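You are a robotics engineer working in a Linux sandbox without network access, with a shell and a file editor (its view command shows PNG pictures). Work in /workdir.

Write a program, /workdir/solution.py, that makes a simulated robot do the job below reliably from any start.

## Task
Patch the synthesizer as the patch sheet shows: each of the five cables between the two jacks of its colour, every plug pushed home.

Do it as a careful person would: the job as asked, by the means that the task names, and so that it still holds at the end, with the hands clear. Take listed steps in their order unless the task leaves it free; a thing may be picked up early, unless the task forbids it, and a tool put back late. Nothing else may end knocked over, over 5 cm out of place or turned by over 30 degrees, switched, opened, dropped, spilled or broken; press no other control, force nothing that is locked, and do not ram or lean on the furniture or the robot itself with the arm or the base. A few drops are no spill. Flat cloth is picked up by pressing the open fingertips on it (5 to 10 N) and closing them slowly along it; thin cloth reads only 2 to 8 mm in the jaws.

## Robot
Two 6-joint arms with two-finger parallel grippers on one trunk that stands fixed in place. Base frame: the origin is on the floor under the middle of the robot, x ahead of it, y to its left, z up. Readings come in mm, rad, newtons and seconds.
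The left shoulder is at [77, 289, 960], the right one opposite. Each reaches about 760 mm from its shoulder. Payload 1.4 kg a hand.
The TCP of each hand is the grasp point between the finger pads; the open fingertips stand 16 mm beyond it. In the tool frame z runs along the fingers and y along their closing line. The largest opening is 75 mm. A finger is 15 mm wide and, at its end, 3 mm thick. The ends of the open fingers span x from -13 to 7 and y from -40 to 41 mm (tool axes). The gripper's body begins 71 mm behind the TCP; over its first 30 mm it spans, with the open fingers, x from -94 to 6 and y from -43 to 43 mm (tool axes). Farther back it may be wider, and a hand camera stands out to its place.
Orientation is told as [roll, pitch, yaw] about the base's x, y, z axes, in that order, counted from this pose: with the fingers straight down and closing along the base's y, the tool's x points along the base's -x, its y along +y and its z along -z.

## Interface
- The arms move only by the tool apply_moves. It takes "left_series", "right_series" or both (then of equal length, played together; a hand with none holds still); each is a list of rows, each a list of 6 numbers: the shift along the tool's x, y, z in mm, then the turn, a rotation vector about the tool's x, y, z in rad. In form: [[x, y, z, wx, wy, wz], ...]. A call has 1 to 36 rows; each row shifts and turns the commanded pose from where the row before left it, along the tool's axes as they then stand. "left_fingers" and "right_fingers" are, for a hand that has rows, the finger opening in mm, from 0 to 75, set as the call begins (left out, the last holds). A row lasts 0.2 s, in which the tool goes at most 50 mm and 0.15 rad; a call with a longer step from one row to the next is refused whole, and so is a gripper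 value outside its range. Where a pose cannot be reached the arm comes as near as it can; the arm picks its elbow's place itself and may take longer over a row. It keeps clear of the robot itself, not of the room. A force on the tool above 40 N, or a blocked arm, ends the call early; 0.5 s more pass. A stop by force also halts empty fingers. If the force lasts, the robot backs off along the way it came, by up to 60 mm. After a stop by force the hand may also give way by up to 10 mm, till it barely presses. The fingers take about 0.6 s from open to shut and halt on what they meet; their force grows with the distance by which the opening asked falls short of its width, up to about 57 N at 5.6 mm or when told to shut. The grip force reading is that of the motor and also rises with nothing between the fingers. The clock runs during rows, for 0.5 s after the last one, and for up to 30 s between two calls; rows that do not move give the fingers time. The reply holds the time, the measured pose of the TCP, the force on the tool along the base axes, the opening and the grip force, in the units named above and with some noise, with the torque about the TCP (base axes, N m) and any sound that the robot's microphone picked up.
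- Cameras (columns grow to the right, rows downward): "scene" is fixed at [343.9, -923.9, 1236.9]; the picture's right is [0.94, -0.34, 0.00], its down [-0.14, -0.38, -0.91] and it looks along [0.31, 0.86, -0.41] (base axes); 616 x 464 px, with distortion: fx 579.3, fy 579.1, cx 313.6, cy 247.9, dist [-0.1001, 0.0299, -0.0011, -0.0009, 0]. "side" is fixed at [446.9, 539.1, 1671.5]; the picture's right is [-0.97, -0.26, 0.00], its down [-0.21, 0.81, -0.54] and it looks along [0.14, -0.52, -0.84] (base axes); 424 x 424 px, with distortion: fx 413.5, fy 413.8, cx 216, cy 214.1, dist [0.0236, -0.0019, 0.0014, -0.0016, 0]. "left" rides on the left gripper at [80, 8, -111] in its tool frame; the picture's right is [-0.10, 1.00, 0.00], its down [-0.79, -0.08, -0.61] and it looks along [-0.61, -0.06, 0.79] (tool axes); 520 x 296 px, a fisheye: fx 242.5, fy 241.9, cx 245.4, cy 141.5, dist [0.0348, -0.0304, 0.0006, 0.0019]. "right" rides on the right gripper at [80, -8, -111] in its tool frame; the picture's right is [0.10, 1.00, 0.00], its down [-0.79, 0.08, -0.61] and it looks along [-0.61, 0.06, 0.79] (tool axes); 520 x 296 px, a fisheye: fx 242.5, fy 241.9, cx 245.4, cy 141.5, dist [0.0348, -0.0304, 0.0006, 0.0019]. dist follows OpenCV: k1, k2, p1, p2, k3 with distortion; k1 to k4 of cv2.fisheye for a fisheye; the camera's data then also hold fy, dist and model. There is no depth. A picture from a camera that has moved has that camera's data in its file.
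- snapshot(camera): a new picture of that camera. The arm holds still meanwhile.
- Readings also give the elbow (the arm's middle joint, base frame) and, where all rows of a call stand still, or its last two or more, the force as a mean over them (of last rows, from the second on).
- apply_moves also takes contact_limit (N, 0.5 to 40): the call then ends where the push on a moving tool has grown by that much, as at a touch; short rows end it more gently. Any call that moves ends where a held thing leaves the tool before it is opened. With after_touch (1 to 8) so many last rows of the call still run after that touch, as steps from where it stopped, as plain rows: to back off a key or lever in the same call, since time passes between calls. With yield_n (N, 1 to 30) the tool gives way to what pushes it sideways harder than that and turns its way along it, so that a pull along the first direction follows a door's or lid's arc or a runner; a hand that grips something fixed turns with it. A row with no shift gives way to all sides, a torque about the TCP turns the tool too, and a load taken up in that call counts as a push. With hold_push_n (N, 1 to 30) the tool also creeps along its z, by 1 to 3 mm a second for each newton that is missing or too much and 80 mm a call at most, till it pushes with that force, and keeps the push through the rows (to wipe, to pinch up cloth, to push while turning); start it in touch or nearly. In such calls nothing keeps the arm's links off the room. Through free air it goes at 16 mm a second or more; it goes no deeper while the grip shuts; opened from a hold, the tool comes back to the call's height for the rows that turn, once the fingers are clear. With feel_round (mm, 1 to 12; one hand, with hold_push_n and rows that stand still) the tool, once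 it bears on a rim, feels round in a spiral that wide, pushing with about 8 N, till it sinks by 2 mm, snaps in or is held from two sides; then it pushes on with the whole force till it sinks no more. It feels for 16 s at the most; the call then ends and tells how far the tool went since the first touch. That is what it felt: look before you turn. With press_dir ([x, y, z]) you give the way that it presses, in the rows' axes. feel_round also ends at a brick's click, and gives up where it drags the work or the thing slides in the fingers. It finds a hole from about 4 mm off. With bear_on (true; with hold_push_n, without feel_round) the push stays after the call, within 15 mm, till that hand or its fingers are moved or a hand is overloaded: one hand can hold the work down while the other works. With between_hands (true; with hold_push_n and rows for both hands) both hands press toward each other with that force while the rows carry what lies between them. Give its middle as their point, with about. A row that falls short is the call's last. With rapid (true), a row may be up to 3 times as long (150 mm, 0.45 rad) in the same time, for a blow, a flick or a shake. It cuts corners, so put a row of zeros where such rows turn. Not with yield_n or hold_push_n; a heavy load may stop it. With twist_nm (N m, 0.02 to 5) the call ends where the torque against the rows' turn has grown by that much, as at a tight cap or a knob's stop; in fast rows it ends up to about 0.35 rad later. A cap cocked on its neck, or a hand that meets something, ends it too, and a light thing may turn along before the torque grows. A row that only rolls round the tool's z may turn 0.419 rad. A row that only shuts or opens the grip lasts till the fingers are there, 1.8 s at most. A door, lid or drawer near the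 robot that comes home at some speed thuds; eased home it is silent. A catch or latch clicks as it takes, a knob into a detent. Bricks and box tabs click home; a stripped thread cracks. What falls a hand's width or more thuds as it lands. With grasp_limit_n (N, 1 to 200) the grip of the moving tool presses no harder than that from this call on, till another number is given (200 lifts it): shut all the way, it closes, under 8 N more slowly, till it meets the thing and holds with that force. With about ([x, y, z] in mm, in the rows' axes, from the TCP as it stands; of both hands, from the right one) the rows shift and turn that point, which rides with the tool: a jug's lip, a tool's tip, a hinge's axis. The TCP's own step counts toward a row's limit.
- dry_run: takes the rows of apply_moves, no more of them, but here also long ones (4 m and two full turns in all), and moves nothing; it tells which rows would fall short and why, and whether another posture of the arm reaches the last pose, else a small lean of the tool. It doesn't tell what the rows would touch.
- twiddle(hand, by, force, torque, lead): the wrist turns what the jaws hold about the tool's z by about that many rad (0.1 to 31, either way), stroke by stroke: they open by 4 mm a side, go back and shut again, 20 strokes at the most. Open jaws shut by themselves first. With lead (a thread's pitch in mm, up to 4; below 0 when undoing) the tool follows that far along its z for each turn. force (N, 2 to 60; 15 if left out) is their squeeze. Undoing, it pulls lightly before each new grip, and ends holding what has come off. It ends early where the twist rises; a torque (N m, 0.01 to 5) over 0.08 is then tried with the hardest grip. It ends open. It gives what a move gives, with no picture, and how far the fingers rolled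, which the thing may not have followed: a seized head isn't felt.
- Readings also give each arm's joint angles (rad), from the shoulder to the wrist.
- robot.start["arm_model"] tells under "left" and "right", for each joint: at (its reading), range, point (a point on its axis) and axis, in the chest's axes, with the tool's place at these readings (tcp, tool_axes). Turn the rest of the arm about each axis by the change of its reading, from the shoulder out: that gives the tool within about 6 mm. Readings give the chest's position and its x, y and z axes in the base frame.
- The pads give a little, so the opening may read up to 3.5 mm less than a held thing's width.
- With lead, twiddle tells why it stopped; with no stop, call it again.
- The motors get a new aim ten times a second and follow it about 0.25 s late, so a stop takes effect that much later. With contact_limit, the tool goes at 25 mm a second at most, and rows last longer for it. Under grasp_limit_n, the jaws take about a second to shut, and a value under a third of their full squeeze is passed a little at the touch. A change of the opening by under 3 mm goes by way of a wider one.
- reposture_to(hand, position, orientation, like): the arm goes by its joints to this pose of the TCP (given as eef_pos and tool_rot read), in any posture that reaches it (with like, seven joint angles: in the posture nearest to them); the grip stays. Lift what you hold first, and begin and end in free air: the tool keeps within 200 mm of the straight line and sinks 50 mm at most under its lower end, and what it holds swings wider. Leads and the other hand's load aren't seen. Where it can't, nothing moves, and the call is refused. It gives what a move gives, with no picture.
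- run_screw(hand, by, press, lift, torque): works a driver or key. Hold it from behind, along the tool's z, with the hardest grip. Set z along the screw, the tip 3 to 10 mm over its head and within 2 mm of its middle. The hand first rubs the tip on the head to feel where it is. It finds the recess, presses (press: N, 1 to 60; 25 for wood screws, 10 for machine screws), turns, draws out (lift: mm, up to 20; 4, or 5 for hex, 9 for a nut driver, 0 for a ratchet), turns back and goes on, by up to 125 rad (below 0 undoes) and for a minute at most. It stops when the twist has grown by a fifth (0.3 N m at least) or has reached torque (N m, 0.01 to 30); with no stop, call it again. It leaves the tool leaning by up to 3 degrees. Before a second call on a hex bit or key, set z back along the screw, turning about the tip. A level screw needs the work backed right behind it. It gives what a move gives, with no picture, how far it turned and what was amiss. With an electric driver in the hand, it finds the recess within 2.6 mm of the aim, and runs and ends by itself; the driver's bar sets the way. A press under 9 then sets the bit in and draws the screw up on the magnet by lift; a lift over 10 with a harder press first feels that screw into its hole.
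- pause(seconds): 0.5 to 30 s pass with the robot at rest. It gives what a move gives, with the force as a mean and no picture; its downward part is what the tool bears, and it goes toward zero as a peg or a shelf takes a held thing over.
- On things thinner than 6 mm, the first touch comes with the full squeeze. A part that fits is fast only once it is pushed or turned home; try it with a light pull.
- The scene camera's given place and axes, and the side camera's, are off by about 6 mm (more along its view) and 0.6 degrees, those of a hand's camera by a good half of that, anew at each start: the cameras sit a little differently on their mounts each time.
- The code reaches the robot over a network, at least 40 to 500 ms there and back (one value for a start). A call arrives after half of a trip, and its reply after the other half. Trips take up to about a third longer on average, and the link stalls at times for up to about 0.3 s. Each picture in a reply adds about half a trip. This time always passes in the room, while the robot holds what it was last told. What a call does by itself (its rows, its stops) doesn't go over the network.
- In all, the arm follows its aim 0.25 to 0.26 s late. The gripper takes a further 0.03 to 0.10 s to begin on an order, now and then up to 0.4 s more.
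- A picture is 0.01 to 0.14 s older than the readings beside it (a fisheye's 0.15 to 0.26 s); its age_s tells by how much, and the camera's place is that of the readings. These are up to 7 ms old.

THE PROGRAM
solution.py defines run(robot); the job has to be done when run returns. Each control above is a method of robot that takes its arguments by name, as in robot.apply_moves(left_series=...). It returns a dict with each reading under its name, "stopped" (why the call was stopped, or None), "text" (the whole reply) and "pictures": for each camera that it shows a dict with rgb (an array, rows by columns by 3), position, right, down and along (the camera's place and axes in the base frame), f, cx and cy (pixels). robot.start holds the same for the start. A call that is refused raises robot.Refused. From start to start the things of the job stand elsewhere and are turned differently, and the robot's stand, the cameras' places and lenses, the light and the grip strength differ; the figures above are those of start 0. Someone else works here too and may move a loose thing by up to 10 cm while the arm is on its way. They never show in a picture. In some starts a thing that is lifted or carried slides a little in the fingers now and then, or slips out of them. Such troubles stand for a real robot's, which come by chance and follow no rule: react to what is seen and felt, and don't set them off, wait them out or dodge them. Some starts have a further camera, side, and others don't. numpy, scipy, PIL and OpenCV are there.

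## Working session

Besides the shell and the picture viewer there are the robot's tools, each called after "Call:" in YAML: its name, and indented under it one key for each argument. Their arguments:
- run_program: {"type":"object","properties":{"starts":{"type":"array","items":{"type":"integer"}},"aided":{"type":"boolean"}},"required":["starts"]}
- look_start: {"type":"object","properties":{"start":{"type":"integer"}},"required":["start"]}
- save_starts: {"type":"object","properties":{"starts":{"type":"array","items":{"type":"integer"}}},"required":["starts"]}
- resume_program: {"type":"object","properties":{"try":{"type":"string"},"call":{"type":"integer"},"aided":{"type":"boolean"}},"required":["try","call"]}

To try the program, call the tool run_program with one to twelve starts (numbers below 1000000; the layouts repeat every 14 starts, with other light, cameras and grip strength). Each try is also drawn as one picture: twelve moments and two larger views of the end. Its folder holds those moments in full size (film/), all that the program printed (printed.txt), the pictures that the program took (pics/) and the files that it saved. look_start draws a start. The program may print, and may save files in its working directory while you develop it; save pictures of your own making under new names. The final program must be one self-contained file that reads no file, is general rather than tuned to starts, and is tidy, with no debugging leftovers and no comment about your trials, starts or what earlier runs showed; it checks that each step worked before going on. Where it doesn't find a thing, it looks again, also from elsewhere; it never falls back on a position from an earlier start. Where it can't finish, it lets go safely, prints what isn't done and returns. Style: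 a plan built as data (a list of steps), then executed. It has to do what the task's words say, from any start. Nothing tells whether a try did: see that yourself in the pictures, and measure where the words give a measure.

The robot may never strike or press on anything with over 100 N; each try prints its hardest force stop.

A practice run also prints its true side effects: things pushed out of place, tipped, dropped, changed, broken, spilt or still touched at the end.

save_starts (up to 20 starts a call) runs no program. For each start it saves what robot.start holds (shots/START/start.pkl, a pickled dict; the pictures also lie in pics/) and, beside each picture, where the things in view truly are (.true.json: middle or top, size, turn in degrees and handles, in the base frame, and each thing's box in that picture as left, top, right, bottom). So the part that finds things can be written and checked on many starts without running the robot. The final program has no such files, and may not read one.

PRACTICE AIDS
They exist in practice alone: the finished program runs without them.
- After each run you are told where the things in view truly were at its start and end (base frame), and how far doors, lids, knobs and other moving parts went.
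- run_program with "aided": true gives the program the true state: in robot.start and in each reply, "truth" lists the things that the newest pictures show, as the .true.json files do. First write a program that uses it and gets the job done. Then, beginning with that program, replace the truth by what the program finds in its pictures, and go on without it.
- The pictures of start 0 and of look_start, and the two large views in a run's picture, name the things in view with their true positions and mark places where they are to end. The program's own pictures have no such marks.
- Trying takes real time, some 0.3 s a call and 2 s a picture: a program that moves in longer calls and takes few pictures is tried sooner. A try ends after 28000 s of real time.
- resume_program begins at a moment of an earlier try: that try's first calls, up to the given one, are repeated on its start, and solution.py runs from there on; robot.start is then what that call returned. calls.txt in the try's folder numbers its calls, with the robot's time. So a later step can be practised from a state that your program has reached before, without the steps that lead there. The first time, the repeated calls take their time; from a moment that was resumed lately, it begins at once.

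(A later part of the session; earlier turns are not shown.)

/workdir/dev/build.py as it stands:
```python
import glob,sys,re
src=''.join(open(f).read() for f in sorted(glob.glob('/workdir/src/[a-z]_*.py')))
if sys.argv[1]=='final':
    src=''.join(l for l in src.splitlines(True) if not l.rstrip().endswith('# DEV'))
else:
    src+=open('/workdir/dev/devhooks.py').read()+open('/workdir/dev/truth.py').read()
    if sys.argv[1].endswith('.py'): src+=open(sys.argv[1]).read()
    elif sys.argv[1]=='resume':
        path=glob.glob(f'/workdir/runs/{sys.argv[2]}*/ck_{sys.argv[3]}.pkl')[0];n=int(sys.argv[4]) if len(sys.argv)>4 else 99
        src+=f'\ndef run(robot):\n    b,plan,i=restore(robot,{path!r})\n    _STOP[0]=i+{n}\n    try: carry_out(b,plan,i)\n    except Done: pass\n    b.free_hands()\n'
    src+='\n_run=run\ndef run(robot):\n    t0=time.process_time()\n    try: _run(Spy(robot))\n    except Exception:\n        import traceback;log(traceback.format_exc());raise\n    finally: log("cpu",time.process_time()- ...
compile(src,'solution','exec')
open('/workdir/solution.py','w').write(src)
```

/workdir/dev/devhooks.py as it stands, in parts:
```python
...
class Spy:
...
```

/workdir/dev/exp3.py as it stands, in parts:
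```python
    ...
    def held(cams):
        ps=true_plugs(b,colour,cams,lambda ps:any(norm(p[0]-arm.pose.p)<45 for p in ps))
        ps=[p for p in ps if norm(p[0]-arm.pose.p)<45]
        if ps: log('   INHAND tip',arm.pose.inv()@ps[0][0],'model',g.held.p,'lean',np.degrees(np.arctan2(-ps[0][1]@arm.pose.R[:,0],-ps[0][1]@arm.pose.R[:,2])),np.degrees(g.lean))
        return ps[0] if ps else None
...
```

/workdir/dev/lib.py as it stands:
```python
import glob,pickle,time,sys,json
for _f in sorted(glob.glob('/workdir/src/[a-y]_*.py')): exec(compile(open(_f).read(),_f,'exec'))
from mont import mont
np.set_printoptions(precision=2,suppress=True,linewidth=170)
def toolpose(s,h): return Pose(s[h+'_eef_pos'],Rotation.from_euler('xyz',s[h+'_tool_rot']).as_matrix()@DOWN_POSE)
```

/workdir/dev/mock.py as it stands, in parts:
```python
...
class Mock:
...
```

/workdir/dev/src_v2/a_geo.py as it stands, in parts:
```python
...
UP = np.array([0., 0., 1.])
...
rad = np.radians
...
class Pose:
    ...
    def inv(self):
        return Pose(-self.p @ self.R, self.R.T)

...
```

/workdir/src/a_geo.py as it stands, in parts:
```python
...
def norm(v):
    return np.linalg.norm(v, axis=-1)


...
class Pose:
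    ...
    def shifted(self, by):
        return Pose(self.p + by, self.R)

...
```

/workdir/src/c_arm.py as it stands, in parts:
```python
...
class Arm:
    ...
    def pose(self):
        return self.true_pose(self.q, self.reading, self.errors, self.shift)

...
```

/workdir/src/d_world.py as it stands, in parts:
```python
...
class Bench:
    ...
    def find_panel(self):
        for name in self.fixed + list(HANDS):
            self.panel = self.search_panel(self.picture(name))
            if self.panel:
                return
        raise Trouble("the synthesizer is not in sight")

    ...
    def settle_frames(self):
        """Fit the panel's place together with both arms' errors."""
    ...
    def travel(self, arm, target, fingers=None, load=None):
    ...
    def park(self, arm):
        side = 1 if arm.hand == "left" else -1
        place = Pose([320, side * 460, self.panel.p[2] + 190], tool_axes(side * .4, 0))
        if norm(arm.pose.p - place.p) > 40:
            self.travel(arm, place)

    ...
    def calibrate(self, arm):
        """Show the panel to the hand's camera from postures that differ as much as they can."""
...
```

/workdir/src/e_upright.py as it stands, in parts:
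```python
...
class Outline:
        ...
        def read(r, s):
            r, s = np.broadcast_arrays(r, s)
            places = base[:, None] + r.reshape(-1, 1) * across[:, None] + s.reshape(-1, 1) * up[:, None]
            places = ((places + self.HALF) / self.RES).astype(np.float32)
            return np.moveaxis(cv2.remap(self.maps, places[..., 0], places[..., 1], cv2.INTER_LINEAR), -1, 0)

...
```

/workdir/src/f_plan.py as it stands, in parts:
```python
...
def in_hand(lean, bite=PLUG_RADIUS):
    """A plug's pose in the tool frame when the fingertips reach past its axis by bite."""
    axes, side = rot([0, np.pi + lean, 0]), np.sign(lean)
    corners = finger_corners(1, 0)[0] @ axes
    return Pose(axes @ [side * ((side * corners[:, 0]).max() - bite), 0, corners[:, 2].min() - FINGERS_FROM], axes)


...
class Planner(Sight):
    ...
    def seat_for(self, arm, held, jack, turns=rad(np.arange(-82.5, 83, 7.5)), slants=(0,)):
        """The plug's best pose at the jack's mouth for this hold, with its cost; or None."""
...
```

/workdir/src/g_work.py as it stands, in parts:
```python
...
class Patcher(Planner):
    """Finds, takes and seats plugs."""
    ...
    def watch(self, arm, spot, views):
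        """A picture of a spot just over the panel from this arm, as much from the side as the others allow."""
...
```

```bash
            raise Trouble("no hand gets at the plug")
        arm, held = self.arms[hand], in_hand(rad(lean))
        tool = seat.mouth.shifted((HOME + gap) * UP) @ held.inv()
        self.park(self.other(arm))
        self.travel(arm, self.raised(arm, tool @ Pose([0, 0, -30]), 40, NARROW), fingers=NARROW + 2)
        arm.approach(tool, -tool.R[:, 2], 1.5)
        arm.grip(0)
        self.holder, self.held = arm, held
        snapped = arm.opening > 7 and self.push_home(seat.mouth)
        self.withdraw()
        return arm, snapped

    def plug_in(self, colour, jack):
        """One try at getting a plug of this colour home in this jack."""
        arm, snapped = self.arms["left"], False
        if jack not in self.seated:
            self.fetch(colour, jack)
            arm = self.holder
            snapped = self.insert(colour, jack)
            self.seated[jack] = colour
        for _ in range(3):
            watcher = self.other(arm)
            gap = self.inspect(watcher, jack, colour, [self.look(watcher)])
            if gap is None and not snapped:
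                del self.seated[jack]
                raise Trouble("the plug does not stand in its jack")
            if gap is None or gap < (3 if snapped else 1.5):
                self.pushed.add(jack)
                if list(self.seated.values()).count(colour) == 2:
                    self.lying[colour] = []
                return
            arm, snapped = self.push_again(jack, gap)
        raise Trouble("the plug does not go home")

    def recover(self, colour, jack):
        """After a step has failed: lay down what a hand holds, and take both hands out of the way."""
        arm = self.holder
        if arm and self.held and 7 < arm.opening < 14 and jack not in self.seated:
            with contextlib.suppress(Trouble):
                self.park(self.other(arm))
                self.lay(colour, self.seating_costs(jack))
        if self.holder:
            below = np.r_[arm.pose.p[:2], self.ground(arm.pose.p)]
            self.lying[colour] = self.lying[colour][:1] + [Plug(below, UP)]
        self.free_hands()

    def free_hands(self):
        arm = self.holder
        if arm:
            with contextlib.suppress(Trouble):
                arm.line(arm.pose, rest=1)
                self.let_go(arm, WIDE, self.raised(arm, arm.pose @ Pose([0, 0, -20]), 20, WIDE))
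            self.holder = self.held = None
        for arm in 2 * list(self.arms.values()):
            with contextlib.suppress(Trouble):
                self.park(arm)
E
python3 - <<'E'
p='/workdir/src/z_run.py';s=open(p).read()
s=s.replace("""                print(f"{step.text}: {trouble}")
                bench.free_hands()""","""                print(f"{step.text}: {trouble}")
                bench.recover(*step.arguments)""")
s=s.replace("    side = -1 if sum(place(colour)[1] for colour in behind) <= 0 else 1\n","""    middle = bench.panel @ [190, 70, 0]
    side = 1 if norm(middle - SHOULDER["left"]) < norm(middle - SHOULDER["right"]) else -1
""")
open(p,'w').write(s)
p='/workdir/dev/truth.py';s=open(p).read()
s=s.replace("""def film(b):
    if _TRUTH.get('last'): b.picture(b.fixed[0])""","""def film(b,arm=None):
    if _TRUTH.get('last'):
        b.picture(b.fixed[0])
        if arm: b.picture(arm.hand)""")
s=s.replace("'Step','Grasp')","'Step','Grasp','Touch')")
open(p,'w').write(s)
E
cd dev; cat > t30.py <<'E'
from mock import *
import lib
lib.log=lambda *a:print('     ',*a)
def hairpin(o,a,n):
    pts=[o+a*s+n*sg*(22-6*max(0,s-100)/60) for sg in (-1,1) for s in np.arange(35,165,8)]
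    tg=[a]*len(pts)
    for ph in rad(np.arange(-90,91,30)):
        pts.append(o+a*(170+16*np.cos(ph))+n*16*np.sin(ph));tg.append(-a*np.sin(ph)+n*np.cos(ph))
    return np.array(pts),np.array(tg)
X,Y=np.eye(3)[:2];Z=2-PANEL_HEIGHT
rng=np.random.default_rng(int(sys.argv[1]))
for st in map(int,sys.argv[2:]):
    m=Mock(st);b=Patcher(m);b.panel=m.panel.shifted(1.5*UP);P=b.panel
    if int(sys.argv[1]):
        for a in b.arms.values(): a.believe(np.r_[0,0,0,rad(2.7)*rng.normal(size=3).clip(-2,2),np.zeros(12)])
    print('start',st,P.p,round(np.degrees(azimuth(P.R[:,0]))),[a.shift for a in b.arms.values()])
    cab={'purple':(np.array([187,-78,Z]),Y,X,('OUT',2))}
    if st==8: cab.update(yellow=(np.array([-53,240,Z]),X,Y,('OUT',0)),red=(np.array([-53,335,Z]),X,Y,('OUT',1)))
    if st==12: cab.update(green=(np.array([-53,-240,Z]),X,Y,('OUT',4)),blue=(np.array([-53,-335,Z]),X,Y,('OUT',3)))
    for c,(o,a,n,j) in cab.items():
        t=time.time();print('  ',c)
        pts,tg=hairpin(o,a,n);pts=P@pts;tg=tg@P.R.T;plugs=[Plug(P@(o+sg*22*n+4*UP),P.R@a) for sg in (-1,1)]
        d=cdist(pts,[p.middle for p in plugs]).min(1);off=d.max()-d;s=b.seating_costs(j)
        gs=[b.choose_grasp(p,s) for p in plugs]
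        pinch=b.choose_pinch(pts,tg,off)
        if pinch: b.choose_lane(pinch,b.stages_for(c,s,pinch.tool.p)[0])
        else: b.choose_drag(pts,off)
        print('       time',round(time.time()-t,1))
E
time python3 t30.py 0 0 2 6 8 10 11 12
```

```text
start 0 [526.   -5.  795.5] 0 [array([0., 0., 0.]), array([0., 0., 0.])]
   purple
      grasp right lean 140 roll -10 skew -24 bite 4.5 direct False cost 13.9 room 5.0 open 28.0
      grasp right lean 140 roll -25 skew -24 bite 2.4 direct False cost 14.9 room 15.5 open 28.0
      pinch left at [187.  108.  -51.5] tilt 52 yaw -39 cost 3.6 room 6
      lane cost 7.7 at [-35.  270.  -45.5] heading 45 yaw -45
       time 4.2
start 2 [523.  -50.  795.5] 0 [array([0., 0., 0.]), array([0., 0., 0.])]
   purple
      grasp right lean 140 roll -5 skew -24 bite 5.2 direct False cost 12.8 room 8.7 open 28.0
      grasp right lean 130 roll -30 skew -12 bite 1.7 direct False cost 14.4 room 18.1 open 28.0
      pinch left at [187.  108.  -51.5] tilt 52 yaw -35 cost 3.8 room 4
      lane cost 7.5 at [-55.  250.  -45.5] heading 15 yaw -75
       time 4.1
start 6 [528.  -87.  795.5] 1 [array([0., 0., 0.]), array([0., 0., 0.])]
   purple
      grasp right lean 120 roll -25 skew 0 bite 2.4 direct False cost 13.1 room 11.2 open 28.0
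      grasp right lean -100 roll -35 skew -12 bite 1.0 direct False cost 14.7 room 13.4 open 28.0
       time 4.7
start 8 [463.6 100.4 795.5] -44 [array([0., 0., 0.]), array([0., 0., 0.])]
   purple
      grasp left lean 80 roll -15 skew 12 bite 3.8 direct True cost 7.1 room 2.5 open 28.0
      grasp right lean 110 roll 0 skew 0 bite 6.0 direct False cost 9.8 room 13.0 open 28.0
      pinch right at [173.1 100.  -51.5] tilt 52 yaw 23 cost 3.4 room 6
      lane cost 8.1 at [ -35.  -290.   -45.5] heading 30 yaw 76
       time 4.9
   yellow
      grasp left lean 130 roll 0 skew 0 bite 6.0 direct False cost 10.0 room 14.8 open 28.0
      grasp left lean 110 roll 0 skew 0 bite 6.0 direct False cost 9.5 room 44.5 open 28.0
      pinch left at [117.  256.  -51.5] tilt 48 yaw -31 cost 3.6 room 17
      lane cost 8.6 at [ -35.  -250.   -45.5] heading 0 yaw -124
       time 5.8
   red
      grasp left lean 120 roll 0 skew 0 bite 6.0 direct False cost 9.7 room 41.7 open 28.0
      grasp left lean 140 roll 0 skew 0 bite 6.0 direct False cost 10.1 room 17.4 open 28.0
      drag left from [114.4 331.5 -51.5] to [ 94.8 277.  -51.5] cost 1.7 tilt 55
       time 0.9
start 10 [526.   55.9 795.5] 3 [array([0., 0., 0.]), array([0., 0., 0.])]
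   purple
      pinch left at [195.  105.9 -51.5] tilt 48 yaw -34 cost 2.3 room 10
      lane cost 7.4 at [-35.  250.  -45.5] heading 30 yaw -57
       time 4.8
start 11 [ 523.  -150.   795.5] 0 [array([0., 0., 0.]), array([0., 0., 0.])]
   purple
      grasp right lean -80 roll -25 skew 0 bite 2.4 direct False cost 12.6 room 9.7 open 28.0
      grasp right lean -80 roll -35 skew 0 bite 1.0 direct False cost 13.4 room 24.5 open 28.0
       time 5.6
start 12 [466.6 -94.4 795.5] 45 [array([0., 0., 0.]), array([0., 0., 0.])]
   purple
      grasp right lean 60 roll -10 skew 12 bite 4.5 direct True cost 5.3 room 1.6 open 28.0
      grasp left lean -40 roll 0 skew 0 bite 6.0 direct False cost 10.0 room 11.4 open 28.0
      pinch left at [173.1 100.  -51.5] tilt 12 yaw -76 cost 1.7 room 18
      lane cost 6.7 at [-35.  270.  -45.5] heading -0 yaw -45
       time 2.8
   green
      grasp right lean 110 roll 0 skew 0 bite 6.0 direct False cost 9.5 room 44.5 open 28.0
      grasp right lean 130 roll 0 skew 0 bite 6.0 direct False cost 10.0 room 14.8 open 28.0
      pinch right at [ 117.  -256.   -51.5] tilt 48 yaw 24 cost 3.9 room 16
      lane cost 8.6 at [-35.  250.  -45.5] heading -0 yaw 125
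       time 6.4
   blue
      grasp right lean 140 roll 0 skew 0 bite 6.0 direct False cost 10.1 room 17.4 open 28.0
      grasp right lean 130 roll 0 skew 0 bite 6.0 direct False cost 9.9 room 36.1 open 28.0
       time 0.8
real	0m46.927s
user	0m46.187s
sys	0m0.246s
```

```bash
cd /workdir/dev; python3 - <<'E'
s=open('build.py').read()
s=s.replace("    elif sys.argv[1]=='resume':","    elif sys.argv[1]=='dev' and len(sys.argv)>2:\n        src+=f'\\n_STOP[0]={sys.argv[2]}\\n'\n    elif sys.argv[1]=='resume':")
s=s.replace("    except Exception:\\n","    except Done: pass\\n    except Exception:\\n")
open('build.py','w').write(s)
E
python3 build.py dev 2; cat > t31.py <<'E'
from mock import *
import lib
exec(open('/workdir/dev/truth.py').read(),lib.__dict__)
exec(open('/workdir/src/z_run.py').read(),lib.__dict__)
m=Mock(int(sys.argv[1]));b=lib.Patcher(lib.Spy(m));t=time.time()
b.find_panel()
for a in b.arms.values(): b.calibrate(a)
b.settle_frames();print(time.time()-t,b.panel.p)
arm=b.arms['right'];j=('OUT',4);held=in_hand(rad(75));seat=b.seat_for(arm,held,j)
b.park(b.arms['left']);b.travel(arm,seat.mouth.shifted(16*UP)@held.inv());b.holder=arm;b.held=held
vs=[]
for i in range(3):
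    t=time.time();v=b.watch(b.arms['left'],arm.pose@held@[0,0,16],vs);vs.append(v);print(b.panel.inv()@v.pose.p,v.doubt,norm(v.pose.p-seat.mouth.p),time.time()-t)
E
python3 t31.py 2; tail -30 /tmp/mock/log.txt | cut -c1-200
```

```text
18.13578176498413 [522.8 -50.1 794.2]
[-63.2 167.8 146.4] 0.6 287.95104757014263 1.3801791667938232
[-241.5   48.8  116.2] 0.6 293.9523797043167 1.4729890823364258
[-159.8  115.7  121.9] 0.6 274.9962141805393 1.3650364875793457
  right t=29.7 rows=16 at=[390.7 -50.3 919.8] err=[ 0. -0.  0.] F=[0. 0. 0.] w=0.0 {'right_fingers': 0.0} None
   TEXT ['']
[pic 10 right]
look right (46, array([-0.2,  0.3, -0.4,  0.1,  0.1, -0. ]))
   TEXT ['']
  right t=32.0 rows=9 at=[440.7   9.7 884.8] err=[ 0. -0.  0.] F=[0. 0. 0.] w=0.0 {'right_fingers': 0.0} None
   TEXT ['']
[pic 11 right]
look right (46, array([-0.4, -0.1, -0.2,  0. ,  0. ,  0. ]))
rms 0.07552822780547895
errors left [-0.   0.  -0.   0.  -0.1 -0. ] [-0.2 -0.1  0.1] [-0.  0.  0. -0. -0. -0.] [-0.1  0.  -0. ] [ 0.   0.2 -0.1]
errors right [-0.  0. -0.  0.  0. -0.] [-0.1  0.1 -0.2] [ 0. -0. -0.  0.  0.  0.] [ 0.1 -0.   0.1] [ 0.1 -0.1  0.1]
panel [522.8 -50.1 794.2] 0.012600532144442214 TRUE None
   TEXT ['']
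  right t=34.3 rows=9 at=[ 512.1 -122.1  844.2] err=[ 0. -0.  0.] F=[0. 0. 0.] w=0.0 {} None
   TEXT ['']
  left t=39.8 rows=25 at=[402.8  27.9 854.2] err=[ 0. -0.  0.] F=[0. 0. 0.] w=0.0 {} None
   TEXT ['']
[pic 12 left]
look left (34, array([-0.3, -0. , -0. , -0. ,  0. ,  0. ]))
   TEXT ['']
  left t=45.1 rows=24 at=[402.8  27.9 854.2] err=[ 0. -0.  0.] F=[0. 0. 0.] w=0.0 {} None
   TEXT ['']
[pic 13 left]
look left (41, array([ 0. ,  0. , -0.3, -0. ,  0. , -0. ]))
   TEXT ['']
  left t=47.2 rows=8 at=[492.8  27.9 894.2] err=[ 0. -0.  0.] F=[0. 0. 0.] w=0.0 {} None
   TEXT ['']
[pic 14 left]
look left (29, array([-0., -0., -0.,  0.,  0., -0.]))
```

Call:
run_program:
  starts: [0,2,8,10,12,101,203,11]
  aided: true

```text
start 0: the program ran to its end; ended at 217 s after 112 calls; force stops 0; side effects: none; picture: runs/013_start0/film.png
truly, at the start (base frame, mm): red patch cable middle [582.0, 330.0, 746.0]; red patch plug middle [473.0, 352.0, 750.0], turned -90.0 degrees; red patch plug middle [473.0, 308.0, 750.0], turned -90.0 degrees; yellow patch cable middle [582.0, 235.0, 746.0]; yellow patch plug middle [473.0, 257.0, 750.0], turned -90.0 degrees; yellow patch plug middle [473.0, 213.0, 750.0], turned -90.0 degrees; green patch cable middle [582.0, -245.0, 746.0]; green patch plug middle [473.0, -223.0, 750.0], turned -90.0 degrees; green patch plug middle [473.0, -267.0, 750.0], turned -90.0 degrees; blue patch cable middle [582.0, -340.0, 746.0]; blue patch plug middle [473.0, -318.0, 750.0], turned -90.0 degrees; blue patch plug middle [473.0, -362.0, 750.0], turned -90.0 degrees; purple patch cable middle [713.0, 24.0, 746.0]; purple patch plug middle [691.0, -85.0, 750.0], turned 0.0 degrees; purple patch plug middle [735.0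, -85.0, 750.0], turned 0.0 degrees; desk synthesizer middle [528.0, -5.0, 777.0], turned -90.0 degrees
truly, at the end (base frame, mm): red patch cable middle [582.0, 330.0, 746.0]; red patch plug middle [473.0, 352.0, 750.0], turned -90.0 degrees; red patch plug middle [473.0, 308.0, 750.0], turned -90.0 degrees; yellow patch cable middle [541.0, 158.0, 877.0]; yellow patch plug middle [481.0, 115.0, 806.0], turned -149.0 degrees; yellow patch plug middle [526.0, 115.0, 806.0], turned -90.0 degrees; green patch cable middle [582.0, -245.0, 746.0]; green patch plug middle [473.0, -223.0, 750.0], turned -90.0 degrees; green patch plug middle [473.0, -267.0, 750.0], turned -90.0 degrees; blue patch cable middle [582.0, -340.0, 746.0]; blue patch plug middle [473.0, -318.0, 750.0], turned -90.0 degrees; blue patch plug middle [473.0, -362.0, 750.0], turned -90.0 degrees; purple patch cable middle [713.0, 24.0, 746.0]; purple patch plug middle [691.0, -85.0, 750.0], turned 0.0 degrees; purple patch plug middle [735.0, -85.0, 750.0], turned 0.0 degrees; desk synthesizer middle [528.0, -5.0, 777.0], turned -90.0 degrees

start 2: the program ran to its end; ended at 213 s after 110 calls; force stops 0; side effects: none; picture: runs/013_start2/film.png
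truly, at the start (base frame, mm): red patch cable middle [579.0, 285.0, 746.0]; red patch plug middle [470.0, 307.0, 750.0], turned -90.0 degrees; red patch plug middle [470.0, 263.0, 750.0], turned -90.0 degrees; yellow patch cable middle [579.0, 190.0, 746.0]; yellow patch plug middle [470.0, 212.0, 750.0], turned -90.0 degrees; yellow patch plug middle [470.0, 168.0, 750.0], turned -90.0 degrees; green patch cable middle [579.0, -290.0, 746.0]; green patch plug middle [470.0, -268.0, 750.0], turned -90.0 degrees; green patch plug middle [470.0, -312.0, 750.0], turned -90.0 degrees; blue patch cable middle [579.0, -385.0, 746.0]; blue patch plug middle [470.0, -363.0, 750.0], turned -90.0 degrees; blue patch plug middle [470.0, -407.0, 750.0], turned -90.0 degrees; purple patch cable middle [710.0, -21.0, 746.0]; purple patch plug middle [688.0, -130.0, 750.0], turned 0.0 degrees; purple patch plug middle [732.0, -130.0, 750.0], turned 0.0 degrees; desk synthesizer middle [525.0, -50.0, 777.0], turned -90.0 degrees
truly, at the end (base frame, mm): red patch cable middle [579.0, 285.0, 746.0]; red patch plug middle [470.0, 307.0, 750.0], turned -90.0 degrees; red patch plug middle [470.0, 263.0, 750.0], turned -90.0 degrees; yellow patch cable middle [538.0, 113.0, 876.0]; yellow patch plug middle [477.0, 70.0, 806.0], turned -145.0 degrees; yellow patch plug middle [523.0, 70.0, 806.0], turned -97.0 degrees; green patch cable middle [579.0, -290.0, 746.0]; green patch plug middle [470.0, -268.0, 750.0], turned -90.0 degrees; green patch plug middle [470.0, -312.0, 750.0], turned -90.0 degrees; blue patch cable middle [579.0, -385.0, 746.0]; blue patch plug middle [470.0, -363.0, 750.0], turned -90.0 degrees; blue patch plug middle [470.0, -407.0, 750.0], turned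 -90.0 degrees; purple patch cable middle [710.0, -21.0, 746.0]; purple patch plug middle [688.0, -130.0, 750.0], turned 0.0 degrees; purple patch plug middle [732.0, -130.0, 750.0], turned 0.0 degrees; desk synthesizer middle [525.0, -50.0, 777.0], turned -90.0 degrees

start 8: the program crashed; ended at 112 s after 48 calls; force stops 0; side effects: none; picture: runs/013_start8/film.png
truly, at the start (base frame, mm): red patch cable middle [737.0, 301.0, 746.0]; red patch plug middle [675.0, 393.0, 750.0], turned -134.0 degrees; red patch plug middle [644.0, 361.0, 750.0], turned -134.0 degrees; yellow patch cable middle [671.0, 233.0, 746.0]; yellow patch plug middle [608.0, 325.0, 750.0], turned -134.0 degrees; yellow patch plug middle [578.0, 293.0, 750.0], turned -134.0 degrees; green patch cable middle [337.0, -111.0, 746.0]; green patch plug middle [274.0, -20.0, 750.0], turned -134.0 degrees; green patch plug middle [244.0, -51.0, 750.0], turned -134.0 degrees; blue patch cable middle [271.0, -179.0, 746.0]; blue patch plug middle [208.0, -88.0, 750.0], turned -134.0 degrees; blue patch plug middle [177.0, -119.0, 750.0], turned -134.0 degrees; purple patch cable middle [618.0, -10.0, 746.0]; purple patch plug middle [527.0, -72.0, 750.0], turned -44.0 degrees; purple patch plug middle [558.0, -103.0, 750.0], turned -44.0 degrees; desk synthesizer middle [465.0, 99.0, 777.0], turned -134.0 degrees
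truly, at the end (base frame, mm): red patch cable middle [737.0, 301.0, 746.0]; red patch plug middle [675.0, 393.0, 750.0], turned -134.0 degrees; red patch plug middle [644.0, 361.0, 750.0], turned -134.0 degrees; yellow patch cable middle [671.0, 233.0, 746.0]; yellow patch plug middle [608.0, 325.0, 750.0], turned -134.0 degrees; yellow patch plug middle [578.0, 293.0, 750.0], turned -134.0 degrees; green patch cable middle [337.0, -111.0, 746.0]; green patch plug middle [274.0, -20.0, 750.0], turned -134.0 degrees; green patch plug middle [244.0, -51.0, 750.0], turned -134.0 degrees; blue patch cable middle [271.0, -179.0, 746.0]; blue patch plug middle [208.0, -88.0, 750.0], turned -134.0 degrees; blue patch plug middle [177.0, -119.0, 750.0], turned -134.0 degrees; purple patch cable middle [618.0, -10.0, 746.0]; purple patch plug middle [527.0, -72.0, 750.0], turned -44.0 degrees; purple patch plug middle [558.0, -103.0, 750.0], turned -44.0 degrees; desk synthesizer middle [465.0, 99.0, 777.0], turned -134.0 degrees
Traceback (most recent call last):
  File "solution.py", line 2122, in run
    try: _run(Spy(robot))
         ~~~~^^^^^^^^^^^^
  File "solution.py", line 2036, in run
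    carry_out(bench, plan)
    ~~~~~~~~~^^^^^^^^^^^^^
  File "solution.py", line 2024, in carry_out
    step.action(*step.arguments)
    ~~~~~~~~~~~^^^^^^^^^^^^^^^^^
  File "solution.py", line 1939, in plug_in
    self.fetch(colour, jack)
    ~~~~~~~~~~^^^^^^^^^^^^^^
  File "solution.py", line 1759, in fetch
    points, tangents, off_middle = self.trace(colour, views)
                                   ~~~~~~~~~~^^^^^^^^^^^^^^^
  File "solution.py", line 1605, in trace
    points, tangents = self.cable_on_mat(views, colour, least)
                       ~~~~~~~~~~~~~~~~~^^^^^^^^^^^^^^^^^^^^^^
  File "solution.py", line 1180, in cable_on_mat
    seen = self.in_sight(view, grid) & (norm(grid - view.pose.p) < 450)
           ~~~~~~~~~~~~~^^^^^^^^^^^^
  File "solution.py", line 1111, in in_sight
    return (view.sample(view.clear, view.project(points)) > 0) & ~behind_case(self.panel, view.pose.p, points)
                                                                  ~~~~~~~~~~~^^^^^^^^^^^^^^^^^^^^^^^^^^^^^^^^^
  File "solution.py", line 1013, in behind_case
    return box_crossed(CASE + [[-1, -1, 0], [1, 1, -4]], panel.inv() @ eye, panel.inv() @ points)
  File "solution.py", line 611, in box_crossed
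    crossings = (box[:, None] - start) / np.where(abs(way) < 1e-9, 1e-9, way)
                ~~~~~~~~~~~~~~~~~~~~~~~^~~~~~~~~~~~~~~~~~~~~~~~~~~~~~~~~~~~~~
ValueError: operands could not be broadcast together with shapes (2,1,3) (237,534,3)

start 10: the program ran to its end; ended at 253 s after 111 calls; force stops 0; side effects: none; picture: runs/013_start10/film.png
truly, at the start (base frame, mm): red patch cable middle [562.0, 393.0, 746.0]; red patch plug middle [452.0, 409.0, 750.0], turned -87.0 degrees; red patch plug middle [455.0, 365.0, 750.0], turned -87.0 degrees; yellow patch cable middle [568.0, 299.0, 746.0]; yellow patch plug middle [458.0, 314.0, 750.0], turned -87.0 degrees; yellow patch plug middle [460.0, 270.0, 750.0], turned -87.0 degrees; green patch cable middle [595.0, -180.0, 746.0]; green patch plug middle [485.0, -165.0, 750.0], turned -87.0 degrees; green patch plug middle [488.0, -209.0, 750.0], turned -87.0 degrees; blue patch cable middle [600.0, -275.0, 746.0]; blue patch plug middle [491.0, -260.0, 750.0], turned -87.0 degrees; blue patch plug middle [493.0, -304.0, 750.0], turned -87.0 degrees; purple patch cable middle [711.0, 95.0, 746.0]; purple patch plug middle [695.0, -14.0, 750.0], turned 3.0 degrees; purple patch plug middle [739.0, -12.0, 750.0], turned 3.0 degrees; desk synthesizer middle [528.0, 56.0, 777.0], turned -87.0 degrees
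truly, at the end (base frame, mm): red patch cable middle [562.0, 393.0, 746.0]; red patch plug middle [452.0, 409.0, 750.0], turned -87.0 degrees; red patch plug middle [455.0, 365.0, 750.0], turned -87.0 degrees; yellow patch cable middle [532.0, 218.0, 876.0]; yellow patch plug middle [473.0, 173.0, 806.0], turned -147.0 degrees; yellow patch plug middle [519.0, 176.0, 806.0], turned -96.0 degrees; green patch cable middle [595.0, -180.0, 746.0]; green patch plug middle [485.0, -165.0, 750.0], turned -87.0 degrees; green patch plug middle [488.0, -209.0, 750.0], turned -87.0 degrees; blue patch cable middle [600.0, -275.0, 746.0]; blue patch plug middle [491.0, -260.0, 750.0], turned -87.0 degrees; blue patch plug middle [493.0, -304.0, 750.0], turned -87.0 degrees; purple patch cable middle [711.0, 95.0, 746.0]; purple patch plug middle [695.0, -14.0, 750.0], turned 3.0 degrees; purple patch plug middle [739.0, -12.0, 750.0], turned 3.0 degrees; desk synthesizer middle [527.0, 56.0, 777.0], turned -87.0 degrees

start 12: the program ran to its end; ended at 319 s after 150 calls; force stops 0; side effects: none; picture: runs/013_start12/film.png
truly, at the start (base frame, mm): red patch cable middle [269.0, 182.0, 746.0]; red patch plug middle [176.0, 121.0, 750.0], turned -45.0 degrees; red patch plug middle [207.0, 90.0, 750.0], turned -45.0 degrees; yellow patch cable middle [336.0, 115.0, 746.0]; yellow patch plug middle [244.0, 54.0, 750.0], turned -45.0 degrees; yellow patch plug middle [275.0, 23.0, 750.0], turned -45.0 degrees; green patch cable middle [675.0, -224.0, 746.0]; green patch plug middle [583.0, -286.0, 750.0], turned -45.0 degrees; green patch plug middle [614.0, -317.0, 750.0], turned -45.0 degrees; blue patch cable middle [742.0, -291.0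, 746.0]; blue patch plug middle [650.0, -353.0, 750.0], turned -45.0 degrees; blue patch plug middle [681.0, -384.0, 750.0], turned -45.0 degrees; purple patch cable middle [578.0, 59.0, 746.0]; purple patch plug middle [639.0, -34.0, 750.0], turned 45.0 degrees; purple patch plug middle [671.0, -3.0, 750.0], turned 45.0 degrees; desk synthesizer middle [468.0, -93.0, 777.0], turned -45.0 degrees
truly, at the end (base frame, mm): red patch cable middle [269.0, 182.0, 746.0]; yellow patch cable middle [362.0, 59.0, 793.0]; yellow patch plug middle [242.0, 148.0, 751.0], turned -126.0 degrees; yellow patch plug middle [349.0, -41.0, 806.0], turned -51.0 degrees; green patch cable middle [675.0, -224.0, 746.0]; green patch plug middle [583.0, -286.0, 750.0], turned -45.0 degrees; green patch plug middle [614.0, -317.0, 750.0], turned -45.0 degrees; blue patch cable middle [742.0, -291.0, 746.0]; blue patch plug middle [650.0, -353.0, 750.0], turned -45.0 degrees; blue patch plug middle [681.0, -384.0, 750.0], turned -45.0 degrees; purple patch cable middle [578.0, 59.0, 746.0]; purple patch plug middle [639.0, -34.0, 750.0], turned 45.0 degrees; purple patch plug middle [671.0, -3.0, 750.0], turned 45.0 degrees; desk synthesizer middle [468.0, -93.0, 777.0], turned -45.0 degrees; synthesizer board middle [517.0, -43.0, 739.0], turned -45.0 degrees
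a yellow plug into OUT jack 1: the right arm was stopped: out of reach
a yellow plug into OUT jack 1: the left arm was stopped: out of reach

start 101: the program ran to its end; ended at 107 s after 44 calls; force stops 0; side effects: none; picture: runs/013_start101/film.png
truly, at the start (base frame, mm): red patch cable middle [578.0, 291.0, 746.0]; red patch plug middle [469.0, 314.0, 750.0], turned -90.0 degrees; red patch plug middle [469.0, 270.0, 750.0], turned -90.0 degrees; yellow patch cable middle [578.0, 196.0, 746.0]; yellow patch plug middle [469.0, 219.0, 750.0], turned -90.0 degrees; yellow patch plug middle [469.0, 175.0, 750.0], turned -90.0 degrees; green patch cable middle [575.0, -283.0, 746.0]; green patch plug middle [466.0, -261.0, 750.0], turned -90.0 degrees; green patch plug middle [466.0, -305.0, 750.0], turned -90.0 degrees; blue patch cable middle [574.0, -379.0, 746.0]; blue patch plug middle [466.0, -356.0, 750.0], turned -90.0 degrees; blue patch plug middle [466.0, -400.0, 750.0], turned -90.0 degrees; purple patch cable middle [708.0, -16.0, 746.0]; purple patch plug middle [685.0, -125.0, 750.0], turned 0.0 degrees; purple patch plug middle [729.0, -125.0, 750.0], turned 0.0 degrees; desk synthesizer middle [522.0, -44.0, 777.0], turned -90.0 degrees
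truly, at the end (base frame, mm): red patch cable middle [578.0, 291.0, 746.0]; red patch plug middle [469.0, 314.0, 750.0], turned -90.0 degrees; red patch plug middle [469.0, 270.0, 750.0], turned -90.0 degrees; yellow patch cable middle [578.0, 196.0, 746.0]; yellow patch plug middle [469.0, 219.0, 750.0], turned -90.0 degrees; green patch cable middle [575.0, -283.0, 746.0]; green patch plug middle [466.0, -261.0, 750.0], turned -90.0 degrees; green patch plug middle [466.0, -305.0, 750.0], turned -90.0 degrees; blue patch cable middle [574.0, -379.0, 746.0]; blue patch plug middle [466.0, -356.0, 750.0], turned -90.0 degrees; blue patch plug middle [466.0, -400.0, 750.0], turned -90.0 degrees; purple patch cable middle [708.0, -16.0, 746.0]; purple patch plug middle [685.0, -125.0, 750.0], turned 0.0 degrees; purple patch plug middle [729.0, -125.0, 750.0], turned 0.0 degrees
the patch sheet cannot be read

start 203: the program ran to its end; ended at 298 s after 140 calls; force stops 0; side effects: none; picture: runs/013_start203/film.png
truly, at the start (base frame, mm): red patch cable middle [579.0, 285.0, 746.0]; red patch plug middle [470.0, 307.0, 750.0], turned -90.0 degrees; red patch plug middle [470.0, 263.0, 750.0], turned -90.0 degrees; yellow patch cable middle [579.0, 190.0, 746.0]; yellow patch plug middle [470.0, 212.0, 750.0], turned -90.0 degrees; yellow patch plug middle [470.0, 168.0, 750.0], turned -90.0 degrees; green patch cable middle [579.0, -290.0, 746.0]; green patch plug middle [470.0, -268.0, 750.0], turned -90.0 degrees; green patch plug middle [470.0, -312.0, 750.0], turned -90.0 degrees; blue patch cable middle [579.0, -385.0, 746.0]; blue patch plug middle [470.0, -363.0, 750.0], turned -90.0 degrees; blue patch plug middle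 [470.0, -407.0, 750.0], turned -90.0 degrees; purple patch cable middle [710.0, -21.0, 746.0]; purple patch plug middle [688.0, -130.0, 750.0], turned 0.0 degrees; purple patch plug middle [732.0, -130.0, 750.0], turned 0.0 degrees; desk synthesizer middle [525.0, -50.0, 777.0], turned -90.0 degrees
truly, at the end (base frame, mm): red patch cable middle [579.0, 285.0, 746.0]; red patch plug middle [470.0, 307.0, 750.0], turned -89.0 degrees; red patch plug middle [470.0, 263.0, 750.0], turned -90.0 degrees; yellow patch cable middle [539.0, 119.0, 860.0]; yellow patch plug middle [477.0, 70.0, 806.0], turned -143.0 degrees; yellow patch plug middle [523.0, 70.0, 807.0], turned -97.0 degrees; green patch cable middle [579.0, -290.0, 746.0]; green patch plug middle [470.0, -268.0, 750.0], turned -90.0 degrees; green patch plug middle [470.0, -312.0, 750.0], turned -90.0 degrees; blue patch cable middle [579.0, -385.0, 746.0]; blue patch plug middle [470.0, -363.0, 750.0], turned -90.0 degrees; blue patch plug middle [470.0, -407.0, 750.0], turned -90.0 degrees; purple patch cable middle [710.0, -21.0, 746.0]; purple patch plug middle [688.0, -130.0, 750.0], turned 0.0 degrees; purple patch plug middle [732.0, -130.0, 750.0], turned 0.0 degrees; desk synthesizer middle [525.0, -50.0, 777.0], turned -90.0 degrees
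a yellow plug into IN jack 1: the plug sits too badly in the hand to reach its jack

start 11: the program ran to its end; ended at 375 s after 174 calls; force stops 1, the hardest at 41 N; side effects: none; picture: runs/013_start11/film.png
truly, at the start (base frame, mm): red patch cable middle [579.0, 185.0, 746.0]; red patch plug middle [470.0, 207.0, 750.0], turned -90.0 degrees; red patch plug middle [470.0, 163.0, 750.0], turned -90.0 degrees; yellow patch cable middle [579.0, 90.0, 746.0]; yellow patch plug middle [470.0, 112.0, 750.0], turned -90.0 degrees; yellow patch plug middle [470.0, 68.0, 750.0], turned -90.0 degrees; green patch cable middle [579.0, -390.0, 746.0]; green patch plug middle [470.0, -368.0, 750.0], turned -90.0 degrees; green patch plug middle [470.0, -412.0, 750.0], turned -90.0 degrees; blue patch cable middle [579.0, -485.0, 746.0]; blue patch plug middle [470.0, -463.0, 750.0], turned -90.0 degrees; blue patch plug middle [470.0, -507.0, 750.0], turned -90.0 degrees; purple patch cable middle [710.0, -121.0, 746.0]; purple patch plug middle [688.0, -230.0, 750.0], turned 0.0 degrees; purple patch plug middle [732.0, -230.0, 750.0], turned 0.0 degrees; desk synthesizer middle [525.0, -150.0, 777.0], turned -90.0 degrees
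truly, at the end (base frame, mm): red patch cable middle [579.0, 185.0, 746.0]; red patch plug middle [470.0, 207.0, 750.0], turned -90.0 degrees; red patch plug middle [470.0, 163.0, 750.0], turned -90.0 degrees; yellow patch cable middle [579.0, 90.0, 746.0]; yellow patch plug middle [470.0, 112.0, 750.0], turned -90.0 degrees; yellow patch plug middle [470.0, 68.0, 750.0], turned -90.0 degrees; green patch cable middle [542.0, -186.0, 891.0]; green patch plug middle [523.0, -222.0, 806.0], turned -91.0 degrees; green patch plug middle [477.0, -174.0, 807.0], turned -14.0 degrees; blue patch cable middle [579.0, -485.0, 746.0]; blue patch plug middle [470.0, -463.0, 750.0], turned -90.0 degrees; blue patch plug middle [470.0, -507.0, 750.0], turned -90.0 degrees; purple patch cable middle [710.0, -121.0, 746.0]; purple patch plug middle [688.0, -230.0, 750.0], turned 0.0 degrees; purple patch plug middle [732.0, -230.0, 750.0], turned 0.0 degrees; desk synthesizer middle [525.0, -150.0, 777.0], turned -90.0 degrees
a green plug into OUT jack 5: the right arm was stopped: stopped in row 3 (right hand): the force on the tool passed its limit at 41 N (the readings are from after the stop); the commanded pose is now the measured one
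a green plug into IN jack 4: the plug sits too badly in the hand to reach its jack
```

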